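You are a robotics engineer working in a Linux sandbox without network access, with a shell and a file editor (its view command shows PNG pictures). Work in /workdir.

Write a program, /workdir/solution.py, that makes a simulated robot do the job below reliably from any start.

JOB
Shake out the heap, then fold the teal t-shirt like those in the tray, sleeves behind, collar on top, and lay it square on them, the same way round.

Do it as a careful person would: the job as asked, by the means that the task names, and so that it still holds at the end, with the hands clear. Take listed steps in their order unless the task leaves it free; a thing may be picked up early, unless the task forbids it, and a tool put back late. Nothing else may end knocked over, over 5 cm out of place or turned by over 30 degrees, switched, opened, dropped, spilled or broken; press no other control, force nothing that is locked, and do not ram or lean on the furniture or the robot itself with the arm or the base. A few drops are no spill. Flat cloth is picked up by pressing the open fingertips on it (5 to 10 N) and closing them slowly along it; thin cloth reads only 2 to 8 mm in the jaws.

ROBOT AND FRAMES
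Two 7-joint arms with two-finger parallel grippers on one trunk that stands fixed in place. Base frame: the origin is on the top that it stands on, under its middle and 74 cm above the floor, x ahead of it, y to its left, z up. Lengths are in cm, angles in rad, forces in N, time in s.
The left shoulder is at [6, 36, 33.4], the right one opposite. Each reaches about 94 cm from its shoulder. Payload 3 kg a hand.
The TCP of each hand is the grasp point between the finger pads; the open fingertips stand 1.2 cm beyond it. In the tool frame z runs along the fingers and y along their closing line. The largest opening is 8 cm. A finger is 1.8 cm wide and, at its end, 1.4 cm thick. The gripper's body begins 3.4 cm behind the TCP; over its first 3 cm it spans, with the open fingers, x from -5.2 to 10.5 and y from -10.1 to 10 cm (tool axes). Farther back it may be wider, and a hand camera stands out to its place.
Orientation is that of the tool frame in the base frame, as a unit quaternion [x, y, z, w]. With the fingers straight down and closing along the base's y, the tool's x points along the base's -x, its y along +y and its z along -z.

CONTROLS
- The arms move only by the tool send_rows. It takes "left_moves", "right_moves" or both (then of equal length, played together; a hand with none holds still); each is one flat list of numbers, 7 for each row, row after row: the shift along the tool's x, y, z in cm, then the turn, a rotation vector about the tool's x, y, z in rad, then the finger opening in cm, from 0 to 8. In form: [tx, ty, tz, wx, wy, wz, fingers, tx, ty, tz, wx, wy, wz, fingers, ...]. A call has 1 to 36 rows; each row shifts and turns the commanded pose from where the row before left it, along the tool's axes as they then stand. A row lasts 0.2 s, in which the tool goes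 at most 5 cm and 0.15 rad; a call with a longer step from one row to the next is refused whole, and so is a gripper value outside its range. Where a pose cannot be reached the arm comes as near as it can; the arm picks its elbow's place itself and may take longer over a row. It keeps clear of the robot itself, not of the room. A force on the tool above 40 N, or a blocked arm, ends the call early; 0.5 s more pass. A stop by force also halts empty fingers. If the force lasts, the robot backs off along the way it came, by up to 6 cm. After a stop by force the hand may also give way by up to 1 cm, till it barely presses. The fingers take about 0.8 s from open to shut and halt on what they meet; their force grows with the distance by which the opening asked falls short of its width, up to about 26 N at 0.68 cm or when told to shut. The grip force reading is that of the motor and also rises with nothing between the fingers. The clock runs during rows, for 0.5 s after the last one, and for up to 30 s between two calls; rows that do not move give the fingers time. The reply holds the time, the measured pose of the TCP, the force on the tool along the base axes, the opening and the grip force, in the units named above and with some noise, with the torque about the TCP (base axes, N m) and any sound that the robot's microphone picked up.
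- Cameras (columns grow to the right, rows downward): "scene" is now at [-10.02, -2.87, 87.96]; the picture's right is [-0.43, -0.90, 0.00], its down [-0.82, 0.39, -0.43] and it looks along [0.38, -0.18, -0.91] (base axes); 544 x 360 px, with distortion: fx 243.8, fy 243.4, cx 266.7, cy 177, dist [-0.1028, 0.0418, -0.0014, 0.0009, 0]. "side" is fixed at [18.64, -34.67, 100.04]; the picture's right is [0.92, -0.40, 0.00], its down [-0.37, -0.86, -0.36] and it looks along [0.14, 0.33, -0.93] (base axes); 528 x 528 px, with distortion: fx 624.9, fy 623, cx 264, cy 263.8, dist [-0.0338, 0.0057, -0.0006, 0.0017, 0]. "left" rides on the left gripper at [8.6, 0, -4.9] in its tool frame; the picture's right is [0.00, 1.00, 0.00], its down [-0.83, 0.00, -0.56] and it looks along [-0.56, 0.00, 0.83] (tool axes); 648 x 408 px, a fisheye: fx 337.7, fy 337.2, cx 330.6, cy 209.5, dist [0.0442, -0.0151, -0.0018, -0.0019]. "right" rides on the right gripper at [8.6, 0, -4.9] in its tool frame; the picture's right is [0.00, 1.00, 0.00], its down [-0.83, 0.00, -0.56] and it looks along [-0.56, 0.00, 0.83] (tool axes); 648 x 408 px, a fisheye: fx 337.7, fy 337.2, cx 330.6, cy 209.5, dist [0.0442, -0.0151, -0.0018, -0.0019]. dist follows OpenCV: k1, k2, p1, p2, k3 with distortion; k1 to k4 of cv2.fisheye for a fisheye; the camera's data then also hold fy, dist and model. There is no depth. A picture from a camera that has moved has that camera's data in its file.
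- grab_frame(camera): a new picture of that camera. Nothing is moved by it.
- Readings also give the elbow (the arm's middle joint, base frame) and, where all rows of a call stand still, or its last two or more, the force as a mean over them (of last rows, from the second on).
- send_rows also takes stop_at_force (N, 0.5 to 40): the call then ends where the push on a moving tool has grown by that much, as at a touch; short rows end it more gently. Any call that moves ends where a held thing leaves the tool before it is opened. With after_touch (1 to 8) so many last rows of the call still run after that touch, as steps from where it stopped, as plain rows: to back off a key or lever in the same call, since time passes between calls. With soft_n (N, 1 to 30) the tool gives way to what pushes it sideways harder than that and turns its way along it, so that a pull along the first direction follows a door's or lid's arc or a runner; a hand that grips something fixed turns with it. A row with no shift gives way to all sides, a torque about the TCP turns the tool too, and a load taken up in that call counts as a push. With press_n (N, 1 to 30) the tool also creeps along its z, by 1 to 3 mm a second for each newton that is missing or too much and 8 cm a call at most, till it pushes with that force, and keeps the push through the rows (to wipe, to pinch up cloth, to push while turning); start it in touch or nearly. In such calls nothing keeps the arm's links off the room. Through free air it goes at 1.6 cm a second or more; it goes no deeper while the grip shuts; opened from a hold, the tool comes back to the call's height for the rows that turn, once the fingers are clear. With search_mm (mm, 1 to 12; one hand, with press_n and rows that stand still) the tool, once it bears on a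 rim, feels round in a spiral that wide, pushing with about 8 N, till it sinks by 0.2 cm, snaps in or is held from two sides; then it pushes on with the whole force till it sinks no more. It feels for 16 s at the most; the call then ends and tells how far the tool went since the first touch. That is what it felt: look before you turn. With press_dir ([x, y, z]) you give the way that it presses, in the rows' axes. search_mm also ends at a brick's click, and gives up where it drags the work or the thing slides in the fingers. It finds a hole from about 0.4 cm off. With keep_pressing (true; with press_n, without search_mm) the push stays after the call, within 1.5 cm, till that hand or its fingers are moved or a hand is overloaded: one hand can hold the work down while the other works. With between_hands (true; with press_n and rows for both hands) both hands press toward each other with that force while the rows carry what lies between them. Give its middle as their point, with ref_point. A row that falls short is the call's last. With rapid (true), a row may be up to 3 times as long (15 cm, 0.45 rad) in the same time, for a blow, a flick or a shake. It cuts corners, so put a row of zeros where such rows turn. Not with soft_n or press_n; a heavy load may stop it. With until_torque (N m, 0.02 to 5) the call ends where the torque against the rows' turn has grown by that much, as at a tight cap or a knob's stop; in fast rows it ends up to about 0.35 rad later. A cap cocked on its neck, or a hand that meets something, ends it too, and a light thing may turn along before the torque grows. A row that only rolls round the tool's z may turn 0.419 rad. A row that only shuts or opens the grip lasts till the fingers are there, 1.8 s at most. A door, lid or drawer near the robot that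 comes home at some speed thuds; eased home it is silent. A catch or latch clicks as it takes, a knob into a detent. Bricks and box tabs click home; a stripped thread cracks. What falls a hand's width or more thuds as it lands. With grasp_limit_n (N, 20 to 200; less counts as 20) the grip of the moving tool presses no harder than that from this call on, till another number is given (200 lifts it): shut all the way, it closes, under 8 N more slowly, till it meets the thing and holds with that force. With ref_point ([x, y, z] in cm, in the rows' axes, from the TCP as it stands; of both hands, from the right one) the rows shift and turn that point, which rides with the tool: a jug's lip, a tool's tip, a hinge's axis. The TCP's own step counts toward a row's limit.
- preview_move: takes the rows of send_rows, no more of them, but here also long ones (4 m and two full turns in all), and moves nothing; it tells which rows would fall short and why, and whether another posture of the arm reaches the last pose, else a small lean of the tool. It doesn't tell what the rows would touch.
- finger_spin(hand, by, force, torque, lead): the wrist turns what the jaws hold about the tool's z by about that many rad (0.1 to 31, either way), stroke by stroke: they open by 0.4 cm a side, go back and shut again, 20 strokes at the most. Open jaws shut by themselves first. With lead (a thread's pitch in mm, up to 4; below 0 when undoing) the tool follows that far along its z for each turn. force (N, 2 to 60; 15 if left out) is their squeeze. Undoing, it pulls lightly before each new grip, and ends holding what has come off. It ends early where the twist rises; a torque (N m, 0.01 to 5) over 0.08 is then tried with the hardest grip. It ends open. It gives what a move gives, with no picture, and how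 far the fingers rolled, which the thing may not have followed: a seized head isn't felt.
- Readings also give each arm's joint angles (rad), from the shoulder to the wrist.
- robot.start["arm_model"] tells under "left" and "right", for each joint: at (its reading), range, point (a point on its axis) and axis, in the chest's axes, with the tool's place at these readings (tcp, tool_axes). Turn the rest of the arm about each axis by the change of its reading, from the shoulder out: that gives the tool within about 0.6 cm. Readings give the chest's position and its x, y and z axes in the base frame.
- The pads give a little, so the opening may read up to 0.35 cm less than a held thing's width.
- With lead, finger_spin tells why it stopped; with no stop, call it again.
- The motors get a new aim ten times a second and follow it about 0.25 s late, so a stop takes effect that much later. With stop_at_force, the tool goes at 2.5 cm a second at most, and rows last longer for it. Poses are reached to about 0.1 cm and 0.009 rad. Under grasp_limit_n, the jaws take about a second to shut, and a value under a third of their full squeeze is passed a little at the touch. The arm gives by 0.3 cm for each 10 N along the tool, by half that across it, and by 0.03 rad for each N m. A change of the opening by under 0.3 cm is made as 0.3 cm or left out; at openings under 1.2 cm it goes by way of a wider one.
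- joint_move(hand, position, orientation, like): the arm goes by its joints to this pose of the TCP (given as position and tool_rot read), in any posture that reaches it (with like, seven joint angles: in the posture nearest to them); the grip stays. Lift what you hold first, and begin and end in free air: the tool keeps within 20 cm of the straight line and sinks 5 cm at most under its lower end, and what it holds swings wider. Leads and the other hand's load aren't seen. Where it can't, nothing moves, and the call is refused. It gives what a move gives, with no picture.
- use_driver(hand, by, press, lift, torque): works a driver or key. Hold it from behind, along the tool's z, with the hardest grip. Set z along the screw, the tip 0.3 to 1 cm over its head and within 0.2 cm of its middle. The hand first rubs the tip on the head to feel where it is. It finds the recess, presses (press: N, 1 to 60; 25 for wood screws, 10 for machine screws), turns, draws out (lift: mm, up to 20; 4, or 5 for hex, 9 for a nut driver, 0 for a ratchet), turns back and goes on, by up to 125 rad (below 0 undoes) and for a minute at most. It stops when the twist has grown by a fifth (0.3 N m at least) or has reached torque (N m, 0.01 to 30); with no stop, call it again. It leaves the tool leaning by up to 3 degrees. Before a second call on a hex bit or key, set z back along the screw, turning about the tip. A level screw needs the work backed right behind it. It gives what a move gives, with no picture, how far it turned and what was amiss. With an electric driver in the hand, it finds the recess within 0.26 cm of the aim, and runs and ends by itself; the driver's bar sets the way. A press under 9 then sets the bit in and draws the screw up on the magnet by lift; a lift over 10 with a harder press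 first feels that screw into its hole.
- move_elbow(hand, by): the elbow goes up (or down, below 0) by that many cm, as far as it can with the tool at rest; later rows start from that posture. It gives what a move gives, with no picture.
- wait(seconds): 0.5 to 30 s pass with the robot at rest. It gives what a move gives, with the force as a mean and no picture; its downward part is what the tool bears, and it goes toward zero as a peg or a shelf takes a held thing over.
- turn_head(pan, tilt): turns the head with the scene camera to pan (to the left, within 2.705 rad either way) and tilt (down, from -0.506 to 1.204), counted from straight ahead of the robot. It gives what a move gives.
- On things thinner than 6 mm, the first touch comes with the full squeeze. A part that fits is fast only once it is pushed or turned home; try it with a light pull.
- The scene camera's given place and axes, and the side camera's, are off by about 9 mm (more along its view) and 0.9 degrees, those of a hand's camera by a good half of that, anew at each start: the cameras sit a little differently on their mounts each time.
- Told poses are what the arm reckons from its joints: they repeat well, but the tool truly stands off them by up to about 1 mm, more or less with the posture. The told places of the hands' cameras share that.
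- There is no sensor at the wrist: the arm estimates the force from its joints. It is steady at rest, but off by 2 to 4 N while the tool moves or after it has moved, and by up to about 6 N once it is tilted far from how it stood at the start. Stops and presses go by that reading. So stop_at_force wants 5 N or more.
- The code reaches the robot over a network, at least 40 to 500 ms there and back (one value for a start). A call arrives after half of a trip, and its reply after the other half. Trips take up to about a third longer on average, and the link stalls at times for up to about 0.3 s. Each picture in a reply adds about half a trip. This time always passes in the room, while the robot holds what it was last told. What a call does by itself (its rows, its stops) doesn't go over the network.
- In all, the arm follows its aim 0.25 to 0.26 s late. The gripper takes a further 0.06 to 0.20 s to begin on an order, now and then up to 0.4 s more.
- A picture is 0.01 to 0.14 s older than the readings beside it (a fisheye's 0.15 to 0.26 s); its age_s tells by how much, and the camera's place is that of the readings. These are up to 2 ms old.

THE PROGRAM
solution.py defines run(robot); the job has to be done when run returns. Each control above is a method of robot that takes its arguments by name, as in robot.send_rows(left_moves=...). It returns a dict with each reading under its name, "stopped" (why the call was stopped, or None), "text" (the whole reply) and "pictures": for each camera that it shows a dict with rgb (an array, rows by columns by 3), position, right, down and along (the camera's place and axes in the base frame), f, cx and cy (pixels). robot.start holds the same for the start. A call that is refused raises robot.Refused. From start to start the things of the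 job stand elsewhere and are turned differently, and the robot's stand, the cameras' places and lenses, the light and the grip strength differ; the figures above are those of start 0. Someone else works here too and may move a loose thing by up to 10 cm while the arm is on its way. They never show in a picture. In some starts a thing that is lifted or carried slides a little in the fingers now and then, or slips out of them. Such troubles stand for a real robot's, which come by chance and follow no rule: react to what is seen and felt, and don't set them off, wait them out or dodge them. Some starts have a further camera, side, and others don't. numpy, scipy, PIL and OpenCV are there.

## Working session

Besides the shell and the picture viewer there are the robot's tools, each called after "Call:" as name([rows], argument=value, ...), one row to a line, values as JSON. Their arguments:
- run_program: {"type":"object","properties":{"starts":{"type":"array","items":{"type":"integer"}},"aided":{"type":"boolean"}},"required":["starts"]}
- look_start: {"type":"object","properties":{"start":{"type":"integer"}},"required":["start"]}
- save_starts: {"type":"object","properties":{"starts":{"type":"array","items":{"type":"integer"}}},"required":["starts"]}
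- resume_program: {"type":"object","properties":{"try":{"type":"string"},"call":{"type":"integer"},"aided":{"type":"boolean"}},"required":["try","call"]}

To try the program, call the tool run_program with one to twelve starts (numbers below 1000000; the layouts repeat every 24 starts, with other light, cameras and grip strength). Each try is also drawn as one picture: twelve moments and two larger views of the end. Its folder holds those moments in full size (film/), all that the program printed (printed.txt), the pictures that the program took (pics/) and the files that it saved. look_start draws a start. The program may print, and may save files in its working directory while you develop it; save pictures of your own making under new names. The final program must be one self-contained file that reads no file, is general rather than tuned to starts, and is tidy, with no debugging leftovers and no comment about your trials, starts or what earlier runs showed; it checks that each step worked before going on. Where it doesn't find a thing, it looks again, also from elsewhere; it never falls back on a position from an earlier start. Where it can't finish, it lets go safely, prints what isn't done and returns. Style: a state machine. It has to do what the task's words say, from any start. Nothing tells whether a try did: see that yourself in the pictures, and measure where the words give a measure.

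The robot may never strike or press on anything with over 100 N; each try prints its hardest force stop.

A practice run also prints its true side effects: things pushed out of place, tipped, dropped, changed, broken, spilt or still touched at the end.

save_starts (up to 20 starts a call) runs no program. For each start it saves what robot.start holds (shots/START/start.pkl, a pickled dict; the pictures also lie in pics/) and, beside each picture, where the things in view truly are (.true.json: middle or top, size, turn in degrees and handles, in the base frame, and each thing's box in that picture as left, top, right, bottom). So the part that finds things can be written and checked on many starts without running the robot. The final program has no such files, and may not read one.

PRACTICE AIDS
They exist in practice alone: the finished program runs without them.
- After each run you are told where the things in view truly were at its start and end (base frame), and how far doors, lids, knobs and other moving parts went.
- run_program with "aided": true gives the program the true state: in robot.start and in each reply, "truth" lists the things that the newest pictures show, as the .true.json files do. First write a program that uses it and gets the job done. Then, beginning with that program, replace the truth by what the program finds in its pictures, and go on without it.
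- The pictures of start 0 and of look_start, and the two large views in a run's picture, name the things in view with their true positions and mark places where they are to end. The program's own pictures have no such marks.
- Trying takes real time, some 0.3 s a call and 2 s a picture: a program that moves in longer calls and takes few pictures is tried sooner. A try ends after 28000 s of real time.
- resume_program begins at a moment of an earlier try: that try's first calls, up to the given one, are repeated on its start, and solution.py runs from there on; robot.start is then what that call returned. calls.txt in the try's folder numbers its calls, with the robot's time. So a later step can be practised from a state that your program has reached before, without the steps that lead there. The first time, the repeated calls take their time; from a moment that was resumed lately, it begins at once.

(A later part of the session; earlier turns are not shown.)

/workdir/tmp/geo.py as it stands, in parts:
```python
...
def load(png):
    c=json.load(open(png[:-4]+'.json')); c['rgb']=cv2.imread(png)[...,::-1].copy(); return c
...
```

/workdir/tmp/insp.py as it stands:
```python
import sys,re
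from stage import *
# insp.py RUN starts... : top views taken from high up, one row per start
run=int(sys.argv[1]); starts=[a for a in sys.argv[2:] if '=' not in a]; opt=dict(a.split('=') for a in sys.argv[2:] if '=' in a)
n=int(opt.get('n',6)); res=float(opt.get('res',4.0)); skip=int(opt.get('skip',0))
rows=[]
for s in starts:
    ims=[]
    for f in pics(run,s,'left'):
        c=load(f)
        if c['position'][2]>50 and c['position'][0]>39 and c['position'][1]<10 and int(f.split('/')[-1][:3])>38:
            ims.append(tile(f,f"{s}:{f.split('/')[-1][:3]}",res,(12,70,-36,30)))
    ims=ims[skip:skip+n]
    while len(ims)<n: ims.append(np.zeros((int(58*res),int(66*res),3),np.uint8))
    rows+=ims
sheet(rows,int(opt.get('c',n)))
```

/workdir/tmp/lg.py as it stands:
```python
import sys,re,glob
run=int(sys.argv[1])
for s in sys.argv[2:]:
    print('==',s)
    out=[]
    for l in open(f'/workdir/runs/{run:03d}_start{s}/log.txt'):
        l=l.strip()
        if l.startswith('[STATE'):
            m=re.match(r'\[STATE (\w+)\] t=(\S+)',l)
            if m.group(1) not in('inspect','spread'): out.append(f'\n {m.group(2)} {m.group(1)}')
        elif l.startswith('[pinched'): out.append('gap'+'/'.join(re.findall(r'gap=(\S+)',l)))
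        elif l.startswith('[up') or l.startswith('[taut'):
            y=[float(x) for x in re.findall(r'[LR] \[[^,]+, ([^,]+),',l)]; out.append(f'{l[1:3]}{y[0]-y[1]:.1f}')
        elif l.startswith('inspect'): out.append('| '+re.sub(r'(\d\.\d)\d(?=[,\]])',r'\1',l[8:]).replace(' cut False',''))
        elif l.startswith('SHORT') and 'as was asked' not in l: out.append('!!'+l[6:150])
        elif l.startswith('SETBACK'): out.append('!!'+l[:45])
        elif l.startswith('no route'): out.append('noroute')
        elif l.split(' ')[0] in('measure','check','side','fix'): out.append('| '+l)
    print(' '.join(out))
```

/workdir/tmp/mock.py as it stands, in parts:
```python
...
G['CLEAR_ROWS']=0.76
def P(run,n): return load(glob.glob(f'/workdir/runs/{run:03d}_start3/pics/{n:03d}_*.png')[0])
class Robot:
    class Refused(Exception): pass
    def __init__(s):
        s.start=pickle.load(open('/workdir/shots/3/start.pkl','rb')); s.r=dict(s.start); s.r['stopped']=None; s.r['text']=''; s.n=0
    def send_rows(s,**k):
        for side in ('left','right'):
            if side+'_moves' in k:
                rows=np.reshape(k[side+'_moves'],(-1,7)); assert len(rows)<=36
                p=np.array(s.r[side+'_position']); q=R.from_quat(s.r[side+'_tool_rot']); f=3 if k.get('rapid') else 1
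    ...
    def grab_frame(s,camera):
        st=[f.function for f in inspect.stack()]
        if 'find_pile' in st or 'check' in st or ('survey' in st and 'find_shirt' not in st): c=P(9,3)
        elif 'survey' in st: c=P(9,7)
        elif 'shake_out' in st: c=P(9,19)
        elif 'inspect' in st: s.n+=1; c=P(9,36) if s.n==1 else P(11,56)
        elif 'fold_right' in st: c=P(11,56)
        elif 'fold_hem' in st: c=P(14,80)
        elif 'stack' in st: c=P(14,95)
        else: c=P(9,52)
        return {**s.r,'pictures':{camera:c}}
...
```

```bash
cd /workdir && ls runs/024_start6/pics | grep left.png | tr '\n' ' '; python3 - <<'EOF'
s=open('/workdir/tmp/mock.py').read()
s=s.replace("def P(run,n): return load(glob.glob(f'/workdir/runs/{run:03d}_start3/pics/{n:03d}_*.png')[0])","def P(run,n,st=3): return load(glob.glob(f'/workdir/runs/{run:03d}_start{st}/pics/{n:03d}_*.png')[0])")
s=s.replace("c=P(9,36) if s.n==1 else P(11,56)","c=[P(25,60,5),P(27,90,5),P(27,103,5)][min(s.n-1,2)]")
s=s.replace("elif 'fold_right' in st: c=P(11,56)","elif 'fold_right' in st: c=load(HALF)")
s=s.replace("class Robot:","HALF=[f for f in sorted(glob.glob('/workdir/runs/024_start6/pics/*left.png'))][-4]\nclass Robot:")
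open('/workdir/tmp/mock.py','w').write(s)
EOF
python3 tmp/mock.py | cut -c1-220 | tail -n +14 | head -50
```

```text
000_left.png 004_left.png 009_left.png 012_left.png 016_left.png 020_left.png 023_left.png 028_left.png 031_left.png 035_left.png 065_left.png 085_left.png 088_left.png 107_left.png 122_left.png 137_left.png 153_left.png 156_left.png [STATE open_out] t=49.6 real=1 L [44.0, 16.0, 10.0, -1.57, 0.0, -0.0] gap=0.4 F=[0.0, 0.0, 0.0] R [23.65, -19.31, 2.2, 1.05, -0.12, -0.22] gap=0.4 F=[0.0, 0.0, 0.0]
[up] t=56.4 real=1 L [50.0, 17.6, 43.0, -1.57, 0.0, -0.0] gap=0.4 F=[0.0, 0.0, 0.0] R [50.0, -26.15, 43.0, 1.57, 0.0, -0.0] gap=0.4 F=[0.0, 0.0, 0.0]
[laid] t=61.6 real=1 L [28.7, 17.6, 3.0, -1.57, 0.0, 0.0] gap=0.4 F=[0.0, 0.0, 0.0] R [28.7, -26.15, 3.0, 1.57, -0.25, 0.0] gap=0.4 F=[0.0, 0.0, 0.0]
[STATE inspect] t=64.4 real=1 L [31.03, 15.72, 13.0, -1.57, 0.0, 0.0] gap=3.5 F=[0.0, 0.0, 0.0] R [30.53, -25.36, 13.0, 1.57, -0.25, 0.0] gap=3.5 F=[0.0, 0.0, 0.0]
inspect area 984.36 cut False hem [43.66, -24.26] 104.43 1.1 neck 14.4 11.7 0.74 motif 0.0 edge 62.4
[STATE take_corners] t=68.3 real=1 L [46.65, -4.27, 52.17, 0.0, -0.39, 0.0] gap=8.0 F=[0.0, 0.0, 0.0] R [44.0, -48.0, 28.0, 0.6, -0.0, 0.0] gap=8.0 F=[0.0, 0.0, 0.0]
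[pinched] t=74.9 real=1 L [28.73, 14.75, 2.2, -0.91, 0.0, -0.0] gap=0.4 F=[0.0, 0.0, 0.0] R [55.79, -20.13, 2.2, 2.23, -0.0, 0.0] gap=0.4 F=[0.0, 0.0, 0.0]
[STATE lay_out] t=74.9 real=1 L [28.73, 14.75, 2.2, -0.91, 0.0, -0.0] gap=0.4 F=[0.0, 0.0, 0.0] R [55.79, -20.13, 2.2, 2.23, -0.0, 0.0] gap=0.4 F=[0.0, 0.0, 0.0]
[up] t=80.9 real=1 L [50.0, 18.23, 43.0, -1.57, 0.0, -0.0] gap=0.4 F=[0.0, 0.0, 0.0] R [50.0, -27.52, 43.0, 1.57, -0.0, 0.0] gap=0.4 F=[0.0, 0.0, 0.0]
[laid] t=86.9 real=1 L [59.9, 18.23, 3.0, -1.57, 0.0, 0.0] gap=0.4 F=[0.0, 0.0, 0.0] R [59.9, -27.52, 3.0, 1.57, 0.0, 0.0] gap=0.4 F=[0.0, 0.0, 0.0]
[STATE inspect] t=89.7 real=1 L [59.9, 18.23, 13.0, -1.57, 0.0, 0.0] gap=3.5 F=[0.0, 0.0, 0.0] R [59.9, -27.52, 13.0, 1.57, 0.0, 0.0] gap=3.5 F=[0.0, 0.0, 0.0]
inspect area 1105.8 cut False hem [29.66, -4.37] -2.4 0.27 neck 3.47 -0.75 0.71 motif 0.0 edge 62.4
[STATE draw_flat] t=93.6 real=1 L [46.65, -4.27, 52.17, 0.0, -0.39, 0.0] gap=8.0 F=[0.0, 0.0, 0.0] R [44.0, -48.0, 28.0, 0.6, 0.0, 0.0] gap=8.0 F=[0.0, 0.0, 0.0]
[pinched] t=100.8 real=1 L [31.7, 8.92, 2.2, -1.61, -0.0, -0.0] gap=0.4 F=[0.0, 0.0, 0.0] R [30.55, -18.78, 2.2, 1.53, 0.0, 0.0] gap=0.4 F=[0.0, 0.0, 0.0]
[STATE inspect] t=105.7 real=1 L [22.3, 8.85, 12.8, -1.57, -0.0, -0.0] gap=3.0 F=[0.0, 0.0, 0.0] R [23.68, -17.42, 12.8, 1.57, -0.35, -0.05] gap=3.0 F=[0.0, 0.0, 0.0]
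inspect area 1409.8 cut False hem [21.27, -4.6] -1.28 0.27 neck 0.52 40.67 0.53 motif 0.0 edge 62.4
[STATE fold_left] t=109.6 real=1 L [46.65, -4.27, 52.17, 0.0, -0.39, -0.0] gap=8.0 F=[0.0, 0.0, 0.0] R [44.0, -48.0, 28.0, 0.6, -0.0, -0.0] gap=8.0 F=[0.0, 0.0, 0.0]
side 1 [22.42, 30.96]
[pinched] t=116.6 real=1 L [52.43, 17.53, 2.2, -0.01, 0.0, -0.0] gap=0.4 F=[0.0, 0.0, 0.0] R [23.0, 9.78, 2.2, -0.01, 0.0, -0.0] gap=0.4 F=[0.0, 0.0, 0.0]
[STATE fold_right] t=123.3 real=1 L [52.2, -7.22, 12.8, -0.01, 0.0, -0.0] gap=3.0 F=[0.0, 0.0, 0.0] R [22.91, 0.58, 12.8, -0.01, 0.0, -0.0] gap=3.0 F=[0.0, 0.0, 0.0]
half [0.91, 0.49] 2.18 0.45 10.14
side -1 [16.54, 35.12]
[pinched] t=132.8 real=1 L [24.19, -18.47, 2.2, 0.03, 0.0, 0.0] gap=0.4 F=[0.0, 0.0, 0.0] R [57.76, -19.64, 2.2, 0.03, 0.0, -0.0] gap=0.4 F=[0.0, 0.0, 0.0]
[STATE fold_hem] t=138.1 real=1 L [23.93, -9.27, 12.8, 0.03, 0.0, 0.0] gap=3.0 F=[0.0, 0.0, 0.0] R [57.38, -6.68, 12.8, 0.03, 0.0, -0.0] gap=3.0 F=[0.0, 0.0, 0.0]
measure [21.6, -6.29] 0.0 width 19.6 length 43.45 out 0.23
[pinched] t=148.4 real=1 L [23.07, 1.51, 2.6, -1.57, 0.0, -0.15] gap=0.4 F=[0.0, 0.0, 0.0] R [23.13, -14.09, 2.6, 1.58, -0.0, 0.15] gap=0.4 F=[0.0, 0.0, 0.0]
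[landed] t=153.1 real=1 L [60.95, 1.67, 4.2, -1.57, -0.3, -0.2] gap=0.4 F=[0.0, 0.0, 0.0] R [61.01, -13.93, 4.2, 1.58, -0.3, 0.2] gap=0.4 F=[0.0, 0.0, 0.0]
[STATE stack] t=155.9 real=1 L [60.95, 1.67, 14.2, -1.57, -0.3, -0.2] gap=3.5 F=[0.0, 0.0, 0.0] R [61.01, -13.93, 14.2, 1.58, -0.3, 0.2] gap=3.5 F=[0.0, 0.0, 0.0]
elbow left -10.82 [19.23, 25.81, 61.51]
pile [42.71, 38.5] -12.54 [17.21, 21.26] 353.56 [2.94, -0.69]
measure [38.39, -6.62] 0.0 width 19.7 length 21.99 out 0.51
[pinched] t=169.9 real=1 L [40.37, 1.24, 3.0, -1.57, 0.0, -0.15] gap=0.4 F=[0.0, 0.0, 0.0] R [40.41, -14.46, 3.0, 1.57, -0.0, 0.15] gap=0.4 F=[0.0, 0.0, 0.0]
[stacked] t=181.2 real=1 L [52.81, 44.29, 8.08, -1.79, -0.05, -0.2] gap=0.4 F=[0.0, 0.0, 0.0] R [49.4, 28.97, 8.08, 1.35, 0.05, 0.2] gap=0.4 F=[0.0, 0.0, 0.0]
[STATE check] t=184.0 real=1 L [54.08, 44.01, 14.88, -1.79, -0.05, -0.2] gap=3.5 F=[0.0, 0.0, 0.0] R [50.67, 28.68, 14.88, 1.35, 0.05, 0.2] gap=3.5 F=[0.0, 0.0, 0.0]
elbow left -10.82 [19.23, 25.81, 61.51]
check [-8.37, -10.3] [8.08, 9.72] 306.0 19.64 [-0.1, 2.6] [-0.04, 3.02] [17.21, 21.26]

1.3588194847106934
```

Call:
run_program(starts=[12,13,14,15,16,17,18,19,20,21,22,23], aided=true)

```text
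start 12: the program ran to its end; ended at 347 s after 176 calls; force stops 2, the hardest at 40 N; side effects: shop tee is still touched; picture: runs/028_start12/film.png
truly, at the start (base frame, cm): teal t-shirt middle [23.7, -21.4, 3.2], its own corners (two of the hem, then the upper outer ends) [[31.4, -19.3, 0.1], [24.4, -21.6, 0.1], [16.9, -12.7, 0.1], [30.6, -27.8, 0.1]], the middle of its top edge [15.0, -20.8, 0.5], 21% lying open
truly, at the end (base frame, cm): teal t-shirt middle [43.8, -6.3, 2.5], its own corners (two of the hem, then the upper outer ends) [[36.4, -27.7, 1.8], [40.3, -5.2, 0.2], [43.9, 17.5, 9.5], [48.7, -26.8, 0.3]], the middle of its top edge [48.1, -1.6, 0.2], 40% lying open; folded teal t-shirt middle [46.8, 40.3, 1.4], turned 99.0 degrees; folded teal t-shirt middle [47.8, 41.5, 3.5], turned 102.0 degrees; t-shirt tray middle [47.4, 41.0, 1.2], turned 100.0 degrees

start 13: the program ran to its end; ended at 332 s after 169 calls; force stops 1, the hardest at 40 N; side effects: none; picture: runs/028_start13/film.png
truly, at the start (base frame, cm): teal t-shirt middle [31.6, -21.0, 3.2], its own corners (two of the hem, then the upper outer ends) [[38.9, -17.9, 0.1], [32.4, -21.1, 0.1], [23.7, -13.3, 0.1], [39.4, -26.4, 0.1]], the middle of its top edge [22.9, -21.6, 0.5], 21% lying open
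truly, at the end (base frame, cm): teal t-shirt middle [38.1, -2.6, 0.6], its own corners (two of the hem, then the upper outer ends) [[26.9, -24.9, 0.2], [43.9, -8.4, 1.6], [28.7, 19.7, 2.2], [58.1, -15.6, 0.6]], the middle of its top edge [50.6, 9.6, 0.2], 71% lying open; folded teal t-shirt middle [44.6, 39.4, 1.4], turned 90.0 degrees; folded teal t-shirt middle [45.7, 40.0, 3.5], turned 93.0 degrees; t-shirt tray middle [45.2, 39.5, 1.2], turned 92.0 degrees

start 14: the program ran to its end; ended at 271 s after 122 calls; force stops 0; side effects: none; picture: runs/028_start14/film.png
truly, at the start (base frame, cm): teal t-shirt middle [32.4, -32.2, 3.2], its own corners (two of the hem, then the upper outer ends) [[40.0, -29.8, 0.1], [33.2, -32.4, 0.1], [25.3, -23.8, 0.1], [39.6, -38.3, 0.1]], the middle of its top edge [23.7, -32.0, 0.5], 21% lying open
truly, at the end (base frame, cm): teal t-shirt middle [53.3, 33.7, 5.9], its own corners (two of the hem, then the upper outer ends) [[47.1, 27.7, 5.1], [46.3, 37.5, 5.5], [50.8, 30.4, 7.2], [49.1, 35.1, 5.3]], the middle of its top edge [40.7, 31.6, 4.7], 31% lying open; folded teal t-shirt middle [51.1, 33.9, 3.5], turned 96.0 degrees; folded teal t-shirt middle [49.9, 33.0, 1.4], turned 94.0 degrees; t-shirt tray middle [50.6, 33.4, 1.2], turned 95.0 degrees

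start 15: the program ran to its end; ended at 334 s after 165 calls; force stops 0; side effects: shop tee is still touched; picture: runs/028_start15/film.png
truly, at the start (base frame, cm): teal t-shirt middle [30.5, -32.7, 3.2], its own corners (two of the hem, then the upper outer ends) [[38.1, -30.5, 0.1], [31.3, -32.9, 0.1], [23.5, -24.2, 0.1], [37.6, -38.9, 0.1]], the middle of its top edge [21.8, -32.3, 0.5], 21% lying open
truly, at the end (base frame, cm): teal t-shirt middle [42.5, -8.3, 0.5], its own corners (two of the hem, then the upper outer ends) [[33.7, -35.4, 0.2], [48.2, -12.2, 0.1], [31.1, 16.0, 1.2], [62.9, -20.3, 0.5]], the middle of its top edge [54.0, 4.6, 0.3], 72% lying open; folded teal t-shirt middle [49.4, 35.1, 1.4], turned 97.0 degrees; t-shirt tray middle [50.1, 35.7, 1.2], turned 98.0 degrees; folded teal t-shirt middle [50.5, 36.2, 3.5], turned 99.0 degrees

start 16: the program ran to its end; ended at 209 s after 129 calls; force stops 0; side effects: none; picture: runs/028_start16/film.png
truly, at the start (base frame, cm): teal t-shirt middle [26.0, -34.4, 3.2], its own corners (two of the hem, then the upper outer ends) [[33.9, -35.4, 0.1], [26.6, -34.8, 0.1], [23.0, -23.7, 0.1], [30.0, -42.9, 0.1]], the middle of its top edge [18.2, -30.5, 0.5], 20% lying open
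truly, at the end (base frame, cm): teal t-shirt middle [50.9, 34.7, 5.9], its own corners (two of the hem, then the upper outer ends) [[45.7, 29.3, 6.0], [44.1, 40.6, 5.6], [46.9, 32.4, 6.4], [46.4, 35.0, 5.0]], the middle of its top edge [37.9, 36.6, 3.9], 32% lying open; folded teal t-shirt middle [49.8, 35.1, 3.5], turned 88.0 degrees; folded teal t-shirt middle [48.8, 35.1, 1.4], turned 85.0 degrees; t-shirt tray middle [49.3, 34.7, 1.2], turned 86.0 degrees

start 17: the program ran to its end; ended at 212 s after 113 calls; force stops 0; side effects: none; picture: runs/028_start17/film.png
truly, at the start (base frame, cm): teal t-shirt middle [35.2, -27.6, 3.2], its own corners (two of the hem, then the upper outer ends) [[42.9, -25.7, 0.1], [35.9, -27.8, 0.1], [28.5, -18.8, 0.1], [42.0, -34.1, 0.1]], the middle of its top edge [26.5, -26.9, 0.5], 21% lying open
truly, at the end (base frame, cm): teal t-shirt middle [48.8, 36.1, 5.9], its own corners (two of the hem, then the upper outer ends) [[43.1, 28.1, 5.7], [40.3, 42.9, 5.4], [47.5, 33.7, 6.7], [46.3, 35.9, 5.4]], the middle of its top edge [36.9, 35.1, 4.7], 31% lying open; folded teal t-shirt middle [46.8, 35.9, 3.5], turned 98.0 degrees; folded teal t-shirt middle [45.6, 34.8, 1.4], turned 96.0 degrees; t-shirt tray middle [46.3, 35.4, 1.2], turned 97.0 degrees

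start 18: the program ran to its end; ended at 231 s after 119 calls; force stops 0; side effects: none; picture: runs/028_start18/film.png
truly, at the start (base frame, cm): teal t-shirt middle [23.6, -25.2, 3.2], its own corners (two of the hem, then the upper outer ends) [[31.0, -28.0, 0.1], [24.0, -25.8, 0.1], [23.0, -14.2, 0.1], [25.5, -34.5, 0.1]], the middle of its top edge [16.8, -19.8, 0.5], 21% lying open
truly, at the end (base frame, cm): teal t-shirt middle [51.2, 40.3, 5.9], its own corners (two of the hem, then the upper outer ends) [[44.0, 32.4, 5.3], [44.1, 45.4, 5.5], [47.6, 37.4, 6.8], [46.7, 41.9, 5.1]], the middle of its top edge [38.8, 39.1, 4.7], 29% lying open

start 19: the program ran to its end; ended at 331 s after 643 calls; force stops 0; side effects: none; picture: runs/028_start19/film.png
truly, at the start (base frame, cm): teal t-shirt middle [25.7, -31.2, 3.2], its own corners (two of the hem, then the upper outer ends) [[33.2, -33.7, 0.1], [26.2, -31.7, 0.1], [24.7, -20.2, 0.1], [27.9, -40.3, 0.1]], the middle of its top edge [18.7, -25.9, 0.5], 21% lying open
truly, at the end (base frame, cm): teal t-shirt middle [45.9, -8.5, 0.7], its own corners (two of the hem, then the upper outer ends) [[24.8, -12.9, 1.4], [24.6, -3.5, 1.8], [54.0, -10.3, 1.6], [57.5, -8.3, 2.4]], the middle of its top edge [65.3, -7.0, 0.2], 56% lying open

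start 20: the program ran to its end; ended at 345 s after 164 calls; force stops 0; side effects: none; picture: runs/028_start20/film.png
truly, at the start (base frame, cm): teal t-shirt middle [24.4, -27.0, 3.2], its own corners (two of the hem, then the upper outer ends) [[31.9, -29.8, 0.1], [24.9, -27.6, 0.1], [23.9, -16.0, 0.1], [26.3, -36.3, 0.1]], the middle of its top edge [17.7, -21.5, 0.5], 20% lying open
truly, at the end (base frame, cm): teal t-shirt middle [38.5, -1.8, 0.7], its own corners (two of the hem, then the upper outer ends) [[46.2, -6.6, 1.5], [27.5, -26.7, 0.2], [58.4, -13.1, 0.3], [28.6, 18.3, 3.7]], the middle of its top edge [50.0, 11.6, 0.2], 68% lying open; folded teal t-shirt middle [38.5, 40.7, 3.5], turned 96.0 degrees; folded teal t-shirt middle [37.3, 39.9, 1.4], turned 93.0 degrees; t-shirt tray middle [38.1, 40.2, 1.2], turned 94.0 degrees

start 21: the program ran to its end; ended at 332 s after 152 calls; force stops 0; side effects: shop tee is still touched; picture: runs/028_start21/film.png
truly, at the start (base frame, cm): teal t-shirt middle [20.7, -18.4, 3.2], its own corners (two of the hem, then the upper outer ends) [[28.6, -17.7, 0.1], [21.4, -18.8, 0.1], [15.4, -8.8, 0.1], [26.5, -25.9, 0.1]], the middle of its top edge [12.3, -16.5, 0.5], 21% lying open
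truly, at the end (base frame, cm): teal t-shirt middle [43.9, -8.1, 2.1], its own corners (two of the hem, then the upper outer ends) [[37.4, -25.7, 0.1], [44.7, -6.8, 0.2], [44.1, 16.5, 9.6], [51.0, -26.0, 0.5]], the middle of its top edge [45.9, -2.3, 0.2], 41% lying open; folded teal t-shirt middle [41.9, 39.4, 3.5], turned 83.0 degrees; folded teal t-shirt middle [40.9, 39.8, 1.4], turned 80.0 degrees; t-shirt tray middle [41.3, 39.0, 1.2], turned 82.0 degrees

start 22: the program ran to its end; ended at 257 s after 137 calls; force stops 1, the hardest at 40 N; side effects: none; picture: runs/028_start22/film.png
truly, at the start (base frame, cm): teal t-shirt middle [34.1, -31.0, 3.2], its own corners (two of the hem, then the upper outer ends) [[41.9, -29.4, 0.1], [34.9, -31.2, 0.1], [27.9, -21.9, 0.1], [40.6, -37.8, 0.1]], the middle of its top edge [25.5, -29.9, 0.5], 20% lying open
truly, at the end (base frame, cm): teal t-shirt middle [51.8, 34.6, 5.8], its own corners (two of the hem, then the upper outer ends) [[43.4, 30.1, 5.5], [44.3, 39.7, 5.0], [48.6, 30.6, 6.0], [47.5, 37.6, 5.4]], the middle of its top edge [39.5, 35.4, 4.7], 29% lying open; folded teal t-shirt middle [49.6, 35.3, 3.5], turned 87.0 degrees; folded teal t-shirt middle [48.6, 35.2, 1.4], turned 85.0 degrees; t-shirt tray middle [49.0, 34.8, 1.2], turned 86.0 degrees

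start 23: the program ran to its end; ended at 342 s after 190 calls; force stops 0; side effects: none; picture: runs/028_start23/film.png
truly, at the start (base frame, cm): teal t-shirt middle [30.9, -22.4, 3.2], its own corners (two of the hem, then the upper outer ends) [[38.7, -24.3, 0.1], [31.5, -22.9, 0.1], [29.1, -11.5, 0.1], [33.9, -31.4, 0.1]], the middle of its top edge [23.6, -17.8, 0.5], 21% lying open
truly, at the end (base frame, cm): teal t-shirt middle [54.2, -6.7, 1.2], its own corners (two of the hem, then the upper outer ends) [[43.5, 7.1, 0.2], [60.6, 19.4, 1.7], [41.9, -6.2, 1.0], [49.5, -26.1, 0.1]], the middle of its top edge [59.3, -23.7, 1.4], 47% lying open; folded teal t-shirt middle [42.8, 40.2, 3.5], turned 104.0 degrees; folded teal t-shirt middle [41.8, 38.9, 1.4], turned 102.0 degrees; t-shirt tray middle [42.4, 39.6, 1.2], turned 103.0 degrees
```

```bash
cd /workdir/tmp && sed -i "s/in('measure','check','side','fix')/in('measure','check','side','fix','half','route')/; s/not in('inspect','spread')/not in('inspect','lay_out','take_end')/; s/'!!'+l\[:45\]/'!!'+l[8:60]/" lg.py && python3 lg.py 28 12 13 14 15 16 17 18 20 21 22 23
```

```text
== 12

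 0.0 survey 
 35.5 shake_out gap0.54/8.0 gap0.54/0.61 
 64.0 open_out up45.4 | area 995.36 hem [52.4, 4.4] -151.68 1.58 neck 7.62 31.66 0.65 motif 0.0 edge 67.8 
 85.3 take_corners !!stopped in row 11 (left hand): the force on the tool passed its limit at 40 N (the readings are from after the stop); the commanded pose is now  !!the pinch was stopped | area 1003.2 hem [45.7, -20.1] 106.4 1.04 neck -1.94 37.23 0.73 motif 0.0 edge 67.6 
 103.1 take_corners gap0.45/0.38 up45.3 | area 1076.84 hem [37.3, -2.0] -4.07 0.4 neck -4.27 30.8 0.66 motif 0.0 edge 68.8 
 131.2 draw_flat gap0.26/0.45 | area 1156.2 hem [24.1, -3.0] -1.41 0.36 neck 0.09 32.35 0.68 motif 0.0 edge 67.6 
 149.1 take_sleeves gap0.42/0.38 up46.8 | area 1085.36 hem [35.7, -2.2] -5.2 0.42 neck -0.56 -0.72 0.71 motif 0.0 edge 67.6 
 176.1 draw_flat gap0.26/0.51 | area 1121.84 hem [23.8, -3.7] -1.38 0.35 neck -14.4 32.65 0.68 motif 0.0 edge 67.6 
 194.5 take_sleeves gap0.42/0.38 up46.5 | area 1094.32 hem [35.4, -3.6] -2.4 0.41 neck 1.51 -0.75 0.74 motif 0.0 edge 67.8 
 221.3 draw_flat gap0.29/0.48 | area 1222.08 hem [23.8, -4.4] -2.04 0.39 neck -11.45 36.1 0.67 motif 0.0 edge 67.6 
 239.5 take_sleeves gap0.42/0.35 up46.2 | area 1079.28 hem [36.1, -2.5] -3.79 0.42 neck -0.42 -0.78 0.7 motif 0.0 edge 67.8 
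 268.0 draw_flat gap0.22/0.48 | area 1147.72 hem [23.7, -3.3] -2.71 0.43 neck -13.06 33.35 0.66 motif 0.0 edge 67.6 
 288.6 shake_out gap0.61/8.0 gap0.58/0.03 !!stopped in row 9 (right hand): the force on the tool passed its limit at 40 N (the readings are from after the stop); the commanded pose is now  gap0.58/0.38
== 13

 0.0 survey 
 28.6 shake_out gap0.41/7.99 gap0.39/0.38 
 55.6 open_out up46.2 | area 1092.08 hem [45.6, -20.4] 105.24 1.12 neck -0.83 38.55 0.72 motif 0.0 edge 63.4 
 77.4 take_corners gap0.48/0.36 up46.6 | area 1188.0 hem [30.1, -3.5] -3.75 0.55 neck 0.37 33.25 0.58 motif 0.0 edge 63.4 
 106.6 draw_flat gap0.31/0.34 | area 1525.84 hem [19.8, -4.3] -2.03 0.64 neck 0.96 42.09 0.48 motif 0.0 edge 63.4 
 124.1 take_sleeves !!stopped in row 10 (left hand): the force on the tool passed its limit at 40 N (the readings are from after the stop); the commanded pose is now  !!the pinch was stopped | area 1520.0 hem [20.2, -4.6] -1.64 0.64 neck 1.45 41.79 0.42 motif 0.0 edge 63.4 
 141.5 take_sleeves gap0.41/0.39 up46.6 | area 1181.52 hem [30.3, -4.6] -1.71 0.56 neck 1.32 32.78 0.66 motif 0.0 edge 64.2 
 168.9 draw_flat gap0.43/0.24 | area 1538.12 hem [20.2, -4.4] -2.09 0.55 neck 1.19 42.44 0.36 motif 0.0 edge 63.4 
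 187.9 fold_left | side 1 [23.53, 32.08] gap0.27/0.27 
 202.8 fold_right | half [0.34, -0.67] -1.44 0.56 11.38 | side -1 [22.0, 32.85] !!None ['left hand out of reach, approached as far as the arm can: row 5 (row 5: the arm would meet the other arm; short by 4.4 cm and 0.035 rad)' !!a pose was out of reach | area 1196.84 hem [61.6, -12.6] 167.73 1.02 neck 0.86 41.51 0.68 motif 0.0 edge 63.4 
 213.8 shake_out gap0.64/7.98 gap0.41/0.56 
 242.1 open_out up41.3 | area 1006.0 hem [46.2, 14.7] -109.21 0.9 neck 3.07 37.54 0.66 motif 21.84 edge 63.2 
 260.2 take_corners gap0.34/0.29 up46.7 | area 1180.0 hem [30.2, -4.8] 2.06 0.55 neck -4.76 -0.68 0.68 motif 19.8 edge 63.6 
 289.3 take_sleeves 
 289.3 shake_out gap0.27/7.97 gap0.27/0.62 
 317.3 open_out up41.1
== 14

 0.0 survey 
 49.6 shake_out gap0.64/8.0 gap0.61/0.29 
 81.2 open_out up47.3 | area 1002.12 hem [27.1, -5.9] -4.56 1.6 neck -21.04 7.08 0.69 motif 0.0 edge 67.8 
 105.5 take_corners gap0.46/0.46 up46.6 | area 1131.32 hem [35.6, -7.5] -1.48 0.48 neck -0.27 -0.81 0.73 motif 0.0 edge 67.8 
 136.3 draw_flat gap0.29/0.41 | area 1474.16 hem [23.7, -8.2] -2.29 0.49 neck 0.53 41.15 0.51 motif 0.0 edge 67.6 
 156.0 fold_left | side 1 [22.91, 30.9] gap0.23/0.43 
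 172.8 fold_right | half [-0.52, 0.53] -1.87 0.44 10.54 | side -1 [22.56, 32.51] gap0.32/0.26 
 193.5 fold_hem | route 1 [0, 0, 8, 0, 0] | measure [22.83, -9.27] -0.02 width 18.57 length 43.93 out 0.24 gap0.2/0.35 
 218.7 stack | measure [45.19, -10.5] 0.04 width 19.12 length 23.55 out 0.22 gap0.84/0.75 
 255.8 check | check [-10.66, -12.11] [9.63, 12.51] 430.84 20.16 [-0.82, 1.51] [-0.08, 2.8] [17.79, 21.8]
== 15

 0.0 survey 
 39.4 shake_out gap0.41/8.0 gap0.38/0.38 
 67.8 open_out up47.3 | area 1055.2 hem [55.9, -3.6] -167.61 1.66 neck 12.08 31.99 0.68 motif 0.0 edge 67.8 
 86.8 take_corners gap0.43/0.32 up46.8 | area 1090.2 hem [36.7, -6.3] -0.05 0.41 neck -2.93 -0.71 0.69 motif 0.0 edge 68.6 
 116.7 draw_flat gap0.29/0.32 | area 1092.52 hem [24.4, -6.7] -1.96 0.29 neck 14.93 15.34 0.75 motif 0.0 edge 67.8 
 135.8 take_sleeves gap0.61/0.38 up46.5 | area 1117.24 hem [36.5, -6.8] -1.78 0.39 neck -1.36 -0.77 0.73 motif 0.0 edge 69.2 
 164.4 draw_flat gap0.2/0.49 | area 1119.76 hem [24.4, -6.8] -2.65 0.37 neck 0.95 -0.73 0.71 motif 0.0 edge 67.8 
 182.1 take_sleeves gap0.43/0.35 up46.9 | area 1122.0 hem [36.0, -6.7] -2.59 0.38 neck -2.09 -0.76 0.7 motif 0.0 edge 69.0 
 208.9 draw_flat gap0.26/0.49 | area 1154.04 hem [24.1, -7.2] -2.14 0.43 neck -7.3 32.69 0.7 motif 0.0 edge 68.0 
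 228.1 take_sleeves gap0.41/0.38 up46.6 | area 1136.08 hem [36.2, -6.8] -1.82 0.4 neck -1.62 -0.79 0.72 motif 0.0 edge 69.4 
 256.5 draw_flat gap0.2/0.23 | area 1150.36 hem [24.7, -7.4] -1.71 0.4 neck -4.93 -0.77 0.7 motif 0.0 edge 68.0 
 275.6 shake_out gap0.41/7.95 gap0.38/0.32 
 306.1 open_out up49.2 | area 1065.88 hem [59.4, -3.3] -164.34 1.65 neck -1.82 28.13 0.69 motif 0.0 edge 68.0 
 325.5 take_corners gap0.41/0.35
== 16

 0.0 survey 
 30.9 shake_out gap0.55/8.0 gap0.53/0.64 
 55.9 open_out up45.7 | area 1055.48 hem [55.3, -4.1] -172.03 1.69 neck 6.58 29.49 0.71 motif 0.0 edge 68.0 
 74.5 take_corners gap0.44/0.35 up46.7 | area 1118.28 hem [35.5, -5.6] -3.26 0.35 neck -1.1 -0.79 0.71 motif 0.0 edge 67.8 
 101.4 draw_flat gap0.23/0.32 | area 1496.28 hem [23.5, -6.1] -2.09 0.45 neck 0.35 41.86 0.38 motif 0.0 edge 67.8 
 116.8 fold_left | side 1 [23.71, 31.57] gap0.28/0.23 
 130.6 fold_right | half [0.23, -0.02] -0.88 0.5 10.27 | side -1 [22.81, 32.3] gap0.35/0.16 
 146.7 fold_hem | route 1 [0, 0, 9, 0, 0] | measure [22.95, -6.87] -0.04 width 19.92 length 43.81 out 0.46 noroute !!no place to pinch is within reach 
 151.6 fold_hem | measure [23.0, -6.95] -0.04 width 19.96 length 43.92 out 0.42 gap0.25/0.23 
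 168.2 stack | measure [43.96, -8.56] 0.04 width 20.77 length 23.7 out 0.19 gap0.74/0.67 
 196.8 check | check [-10.96, -12.84] [10.5, 11.96] 471.0 19.76 [0.72, -0.58] [-0.1, 2.92] [18.03, 22.12]
== 17

 0.0 survey 
 29.7 shake_out gap0.55/7.99 gap0.36/0.6 
 56.0 open_out up46.2 | area 1081.44 hem [55.0, -4.5] -171.19 1.7 neck 15.54 31.1 0.64 motif 0.0 edge 68.4 
 75.8 take_corners gap0.26/0.31 up46.5 | area 1194.48 hem [35.2, -6.0] -2.62 0.52 neck 0.28 33.28 0.48 motif 0.0 edge 68.6 
 102.9 draw_flat gap0.22/0.5 | area 1510.8 hem [23.8, -6.7] -3.34 0.52 neck 1.38 41.95 0.42 motif 0.0 edge 68.4 
 119.4 fold_left | side 1 [23.52, 30.86] gap0.19/0.29 
 133.2 fold_right | half [-0.18, 0.49] -3.48 0.58 11.99 | side -1 [21.96, 32.92] gap0.24/0.24 
 150.2 fold_hem | route 1 [0, 0, 9, 0, 0] | measure [22.85, -6.88] -0.05 width 21.05 length 44.55 out 0.27 gap0.36/0.67 
 170.6 stack | measure [43.49, -8.19] -0.09 width 21.91 length 22.95 out 0.94 gap0.67/0.67 
 199.9 check | check [-11.18, -11.33] [10.92, 12.26] 468.0 20.0 [0.15, 1.32] [-0.08, 2.86] [18.22, 22.39]
== 18

 0.0 survey 
 35.4 shake_out gap0.39/8.0 gap0.38/0.29 
 63.9 open_out up46.5 | area 1075.76 hem [45.0, -19.3] 104.31 1.18 neck -0.72 37.5 0.78 motif 0.0 edge 67.8 
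 85.9 take_corners gap0.38/0.39 up46.6 | area 1177.36 hem [34.7, -3.6] -4.08 0.38 neck -0.25 -0.68 0.71 motif 0.0 edge 68.2 
 113.3 draw_flat gap0.23/0.43 | area 1468.12 hem [24.1, -4.5] -2.59 0.4 neck 1.25 41.32 0.48 motif 0.0 edge 67.8 
 132.3 fold_left | side 1 [22.98, 31.59] gap0.21/0.26 
 147.0 fold_right | half [-0.65, 0.66] -2.65 0.46 10.9 | side -1 [22.4, 32.49] gap0.2/0.26 
 164.7 fold_hem | route 1 [0, 0, 11, 0, 0] | measure [23.5, -3.92] -0.06 width 18.6 length 43.83 out 0.36 gap0.2/0.61 
 187.6 stack | measure [45.61, -6.57] 0.0 width 19.43 length 23.09 out 0.32 gap0.79/0.81 
 218.0 check | check [-9.06, -11.56] [10.45, 12.46] 418.24 19.8 [0.45, 1.65] [-0.11, 2.9] [17.7, 21.75]
== 20

 0.0 survey 
 37.8 shake_out gap0.62/7.99 gap0.59/0.38 
 67.1 open_out up47.9 | area 1052.28 hem [43.9, -20.5] 102.13 1.0 neck -0.07 37.33 0.75 motif 0.0 edge 57.8 
 87.3 take_corners gap0.46/0.35 up47.0 | area 997.56 hem [29.7, -3.2] -4.09 0.33 neck -0.52 -0.69 0.72 motif 0.0 edge 60.2 
 119.4 draw_flat gap0.24/0.27 | area 1256.36 hem [20.2, -4.6] -1.09 0.44 neck 4.16 34.38 0.67 motif 0.0 edge 57.8 
 139.0 take_sleeves gap0.43/0.38 up46.5 | area 1029.04 hem [29.0, -3.8] -2.86 0.44 neck -2.75 -0.74 0.73 motif 0.0 edge 60.2 
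 167.4 draw_flat gap0.24/0.27 | area 1262.12 hem [20.2, -4.2] -1.65 0.45 neck -5.91 34.73 0.69 motif 0.0 edge 57.8 
 188.2 take_sleeves gap0.41/0.35 up46.8 | area 1057.64 hem [28.3, -4.4] -1.77 0.42 neck 6.63 -0.59 0.84 motif 0.0 edge 60.0 
 219.6 draw_flat gap0.54/0.35 | area 1247.64 hem [20.5, -5.0] -0.79 0.41 neck -0.35 34.55 0.72 motif 0.0 edge 57.8 
 240.8 take_sleeves gap0.46/0.35 up46.8 | area 1066.04 hem [28.3, -4.3] -1.85 0.42 neck -0.61 -0.78 0.71 motif 0.0 edge 60.2 
 272.8 draw_flat gap0.24/0.24 | area 1260.84 hem [19.8, -4.7] -2.13 0.36 neck -4.8 35.0 0.68 motif 0.0 edge 57.8 
 295.3 shake_out gap0.35/7.99 gap0.35/0.38 
 325.3 open_out up42.3
== 21

 0.0 survey 
 33.7 shake_out gap0.35/8.0 gap0.35/0.44 
 64.8 open_out up47.9 | area 997.64 hem [42.4, -21.1] 102.48 1.14 neck -1.99 38.21 0.73 motif 0.0 edge 63.0 
 86.2 take_corners gap0.36/0.45 up46.8 | area 1134.04 hem [30.7, -4.2] -1.94 0.46 neck 14.68 31.57 0.66 motif 0.0 edge 63.4 
 121.3 draw_flat gap0.35/0.36 | area 1311.56 hem [19.8, -4.4] -1.08 0.47 neck -11.34 37.26 0.64 motif 0.0 edge 62.8 
 140.9 take_sleeves gap0.51/0.44 up46.6 | area 1149.56 hem [29.4, -5.1] -0.88 0.46 neck -0.09 31.92 0.7 motif 0.0 edge 62.8 
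 171.2 draw_flat gap0.38/0.42 | area 1276.08 hem [20.1, -4.7] -1.8 0.49 neck -10.87 36.44 0.67 motif 0.0 edge 63.0 
 192.0 take_sleeves gap0.59/0.45 up46.9 | area 1158.92 hem [29.7, -4.4] -1.44 0.46 neck 15.4 31.9 0.62 motif 0.0 edge 63.0 
 222.1 draw_flat gap0.45/0.4 | area 1298.96 hem [20.1, -4.6] -1.49 0.51 neck -10.84 36.92 0.7 motif 0.0 edge 63.0 
 244.1 take_sleeves gap0.45/0.38 up46.5 | area 1151.6 hem [29.9, -4.1] -2.11 0.44 neck 11.04 31.96 0.71 motif 0.0 edge 63.0 
 276.9 draw_flat gap0.26/0.33 | area 1317.92 hem [20.0, -4.4] -1.13 0.46 neck 2.37 36.04 0.54 motif 0.0 edge 63.0 
 299.0 shake_out gap0.45/8.0 gap0.45/0.64
== 22

 0.0 survey 
 42.5 shake_out gap0.57/8.02 !!stopped in row 8 (right hand): the force on the tool passed its limit at 40 N (the readings are from after the stop); the commanded pose is now  gap0.53/0.76 
 83.3 open_out up45.8 | area 1017.64 hem [54.2, -6.0] -174.77 1.6 neck 7.74 28.51 0.67 motif 0.0 edge 67.6 
 102.6 take_corners gap0.34/0.34 up46.8 | area 1140.04 hem [35.4, -6.2] -1.26 0.36 neck -2.71 -0.83 0.71 motif 0.0 edge 68.6 
 132.2 draw_flat gap0.3/0.49 | area 1500.24 hem [23.7, -6.8] -2.02 0.44 neck 0.39 41.91 0.42 motif 0.0 edge 67.8 
 151.6 fold_left | side 1 [23.7, 32.4] gap0.27/0.27 
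 166.8 fold_right | half [0.04, 0.85] -1.74 0.46 10.03 | side -1 [22.42, 32.35] gap0.27/0.3 
 184.8 fold_hem | route 1 [0, 0, 9, 0, 0] | measure [23.47, -6.75] -0.04 width 18.62 length 43.98 out 0.42 noroute !!no place to pinch is within reach 
 190.3 fold_hem | measure [23.53, -6.74] -0.04 width 18.6 length 44.02 out 0.43 gap0.27/0.72 
 212.1 stack | measure [45.54, -8.03] -0.01 width 19.79 length 22.3 out 0.3 gap0.87/0.72 
 243.8 check | check [-10.39, -11.15] [9.49, 12.45] 415.08 19.8 [0.18, 1.74] [-0.07, 2.79] [17.77, 21.8]
== 23

 0.0 survey 
 25.9 shake_out gap0.73/8.01 gap0.45/0.7 
 51.4 open_out up42.0 | area 881.08 hem [50.8, -10.4] 167.8 0.38 neck -10.14 27.18 0.71 motif 0.0 edge 62.8 
 68.5 take_sleeves gap0.59/0.66 up44.2 | area 900.4 hem [36.3, -9.0] 7.89 0.39 neck 8.01 27.11 0.65 motif 0.0 edge 63.0 
 98.0 draw_flat gap0.38/0.35 | area 1386.08 hem [19.8, -5.9] -0.64 0.35 neck 0.67 39.79 0.48 motif 0.0 edge 63.0 
 115.3 take_sleeves gap0.49/0.45 up46.6 | area 1119.24 hem [30.1, -4.3] -2.21 0.4 neck -0.87 -0.79 0.7 motif 0.0 edge 63.0 
 141.6 draw_flat gap0.38/0.42 | area 1436.2 hem [19.6, -4.8] -2.04 0.52 neck 1.36 40.71 0.54 motif 0.0 edge 63.0 
 159.3 fold_left | side 1 [22.45, 31.29] gap0.63/0.35 
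 173.3 fold_right | half [-0.48, 0.43] -1.0 0.42 9.46 | side -1 [22.61, 31.28] gap0.38/0.45 
 189.2 fold_hem | route 1 [0, 0, 11, 0, 0] | measure [18.6, -5.91] 0.0 width 18.64 length 43.77 out 0.22 noroute !!no place to pinch is within reach 
 194.4 fold_hem | measure [18.6, -5.87] 0.0 width 18.64 length 43.76 out 0.25 gap0.63/0.84 !!None ['left hand out of reach, approached as far as the arm can: row 15 (row 15: the arm would meet the other arm; short by 0.5 cm and 0.017 rad !!a pose was out of reach | area 586.0 hem [45.3, 4.0] -93.85 0.49 neck -4.73 17.43 0.65 motif 0.0 edge 63.0 
 222.0 take_sleeves 
 222.0 shake_out gap0.84/8.01 
 247.0 shake_out gap0.35/8.01 gap0.32/0.56 
 271.4 open_out up41.4 | area 779.92 hem [43.0, 10.2] -128.78 1.16 neck 13.39 32.75 1.51 motif 0.0 edge 63.0 
 289.8 take_corners gap0.24/0.56 up38.5 | area 999.48 hem [46.6, 13.7] -76.98 0.92 neck -0.84 38.47 1.03 motif 19.12 edge 62.8 
 319.9 take_corners gap0.38/0.45 up43.8
```

```bash
cd /workdir/tmp && python3 lg.py 28 19 | head -24 | cut -c1-400; grep -m2 "no route" ../runs/028_start19/log.txt; python3 insp.py 28 12 13 15 20 21 23 n=6 res=4
```

```text
== 19

 0.0 survey 
 36.9 shake_out gap0.65/8.0 gap0.34/0.62 
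 63.9 open_out up47.6 | area 1106.44 hem [44.1, -24.8] 102.06 1.05 neck 0.68 39.39 0.76 motif 0.0 edge 68.2 
 83.3 take_corners gap0.31/0.37 up46.6 | area 1218.12 hem [34.0, -7.4] -4.05 0.41 neck 0.73 34.45 0.42 motif 0.0 edge 68.4 
 111.1 draw_flat gap0.4/0.4 | area 1481.92 hem [23.8, -7.9] -0.64 0.4 neck 1.34 41.47 0.37 motif 0.0 edge 68.2 
 129.3 fold_left | side 1 [23.13, 30.91] gap0.43/0.34 
 143.9 fold_right | half [-0.27, 0.24] -2.59 0.44 11.16 | side -1 [22.24, 32.55] gap0.31/0.28 
 161.0 fold_hem | route 1 [0, 0, 7, 0, 0] | measure [22.61, -8.3] -0.01 width 20.58 length 44.19 out 0.72 gap0.0/0.0 !!the pinch caught no cloth 
 183.0 fold_hem noroute !!there is no way for the arms !!None ['right hand out of reach, approached as far as the arm can: row 3 (row 3: joint 5, 6, 7 at its end (1 is at the shoulder); short by 2.9 cm 
 187.6 fold_hem noroute !!there is no way for the arms 
 189.5 fold_hem noroute !!there is no way for the arms noroute !!there is no way for the arms noroute !!there is no way for the arms noroute !!there is no way for the arms noroute !!there is no way for the arms noroute !!there is no way for the arms noroute !!there is no way for the arms noroute !!there is no way for the arms noroute !!there is no way for the arms noroute !!there is no way for the
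no route {'left': [48.42, -8.44, 48.17, 0.0, -0.4, -0.0], 'right': [44.0, -48.0, 28.0, 0.6, 0.0, 0.0]} right hand would fall short: row 2, 3, 4 (row 2: joint 6, 7 at its end (1 is at the shoulder); short by 7.8 cm and 0.175 rad; another posture of the arm reaches the last pose)
no route {'left': [48.42, -8.44, 48.17, 0.0, -0.4, -0.0], 'right': [44.0, -48.0, 28.0, 0.6, 0.0, 0.0]} left hand would fall short: row 2, 3, 4 (row 2: the arm would meet the other arm; short by 4.1 cm and 0.192 rad; another posture of the arm reaches the last pose)
```

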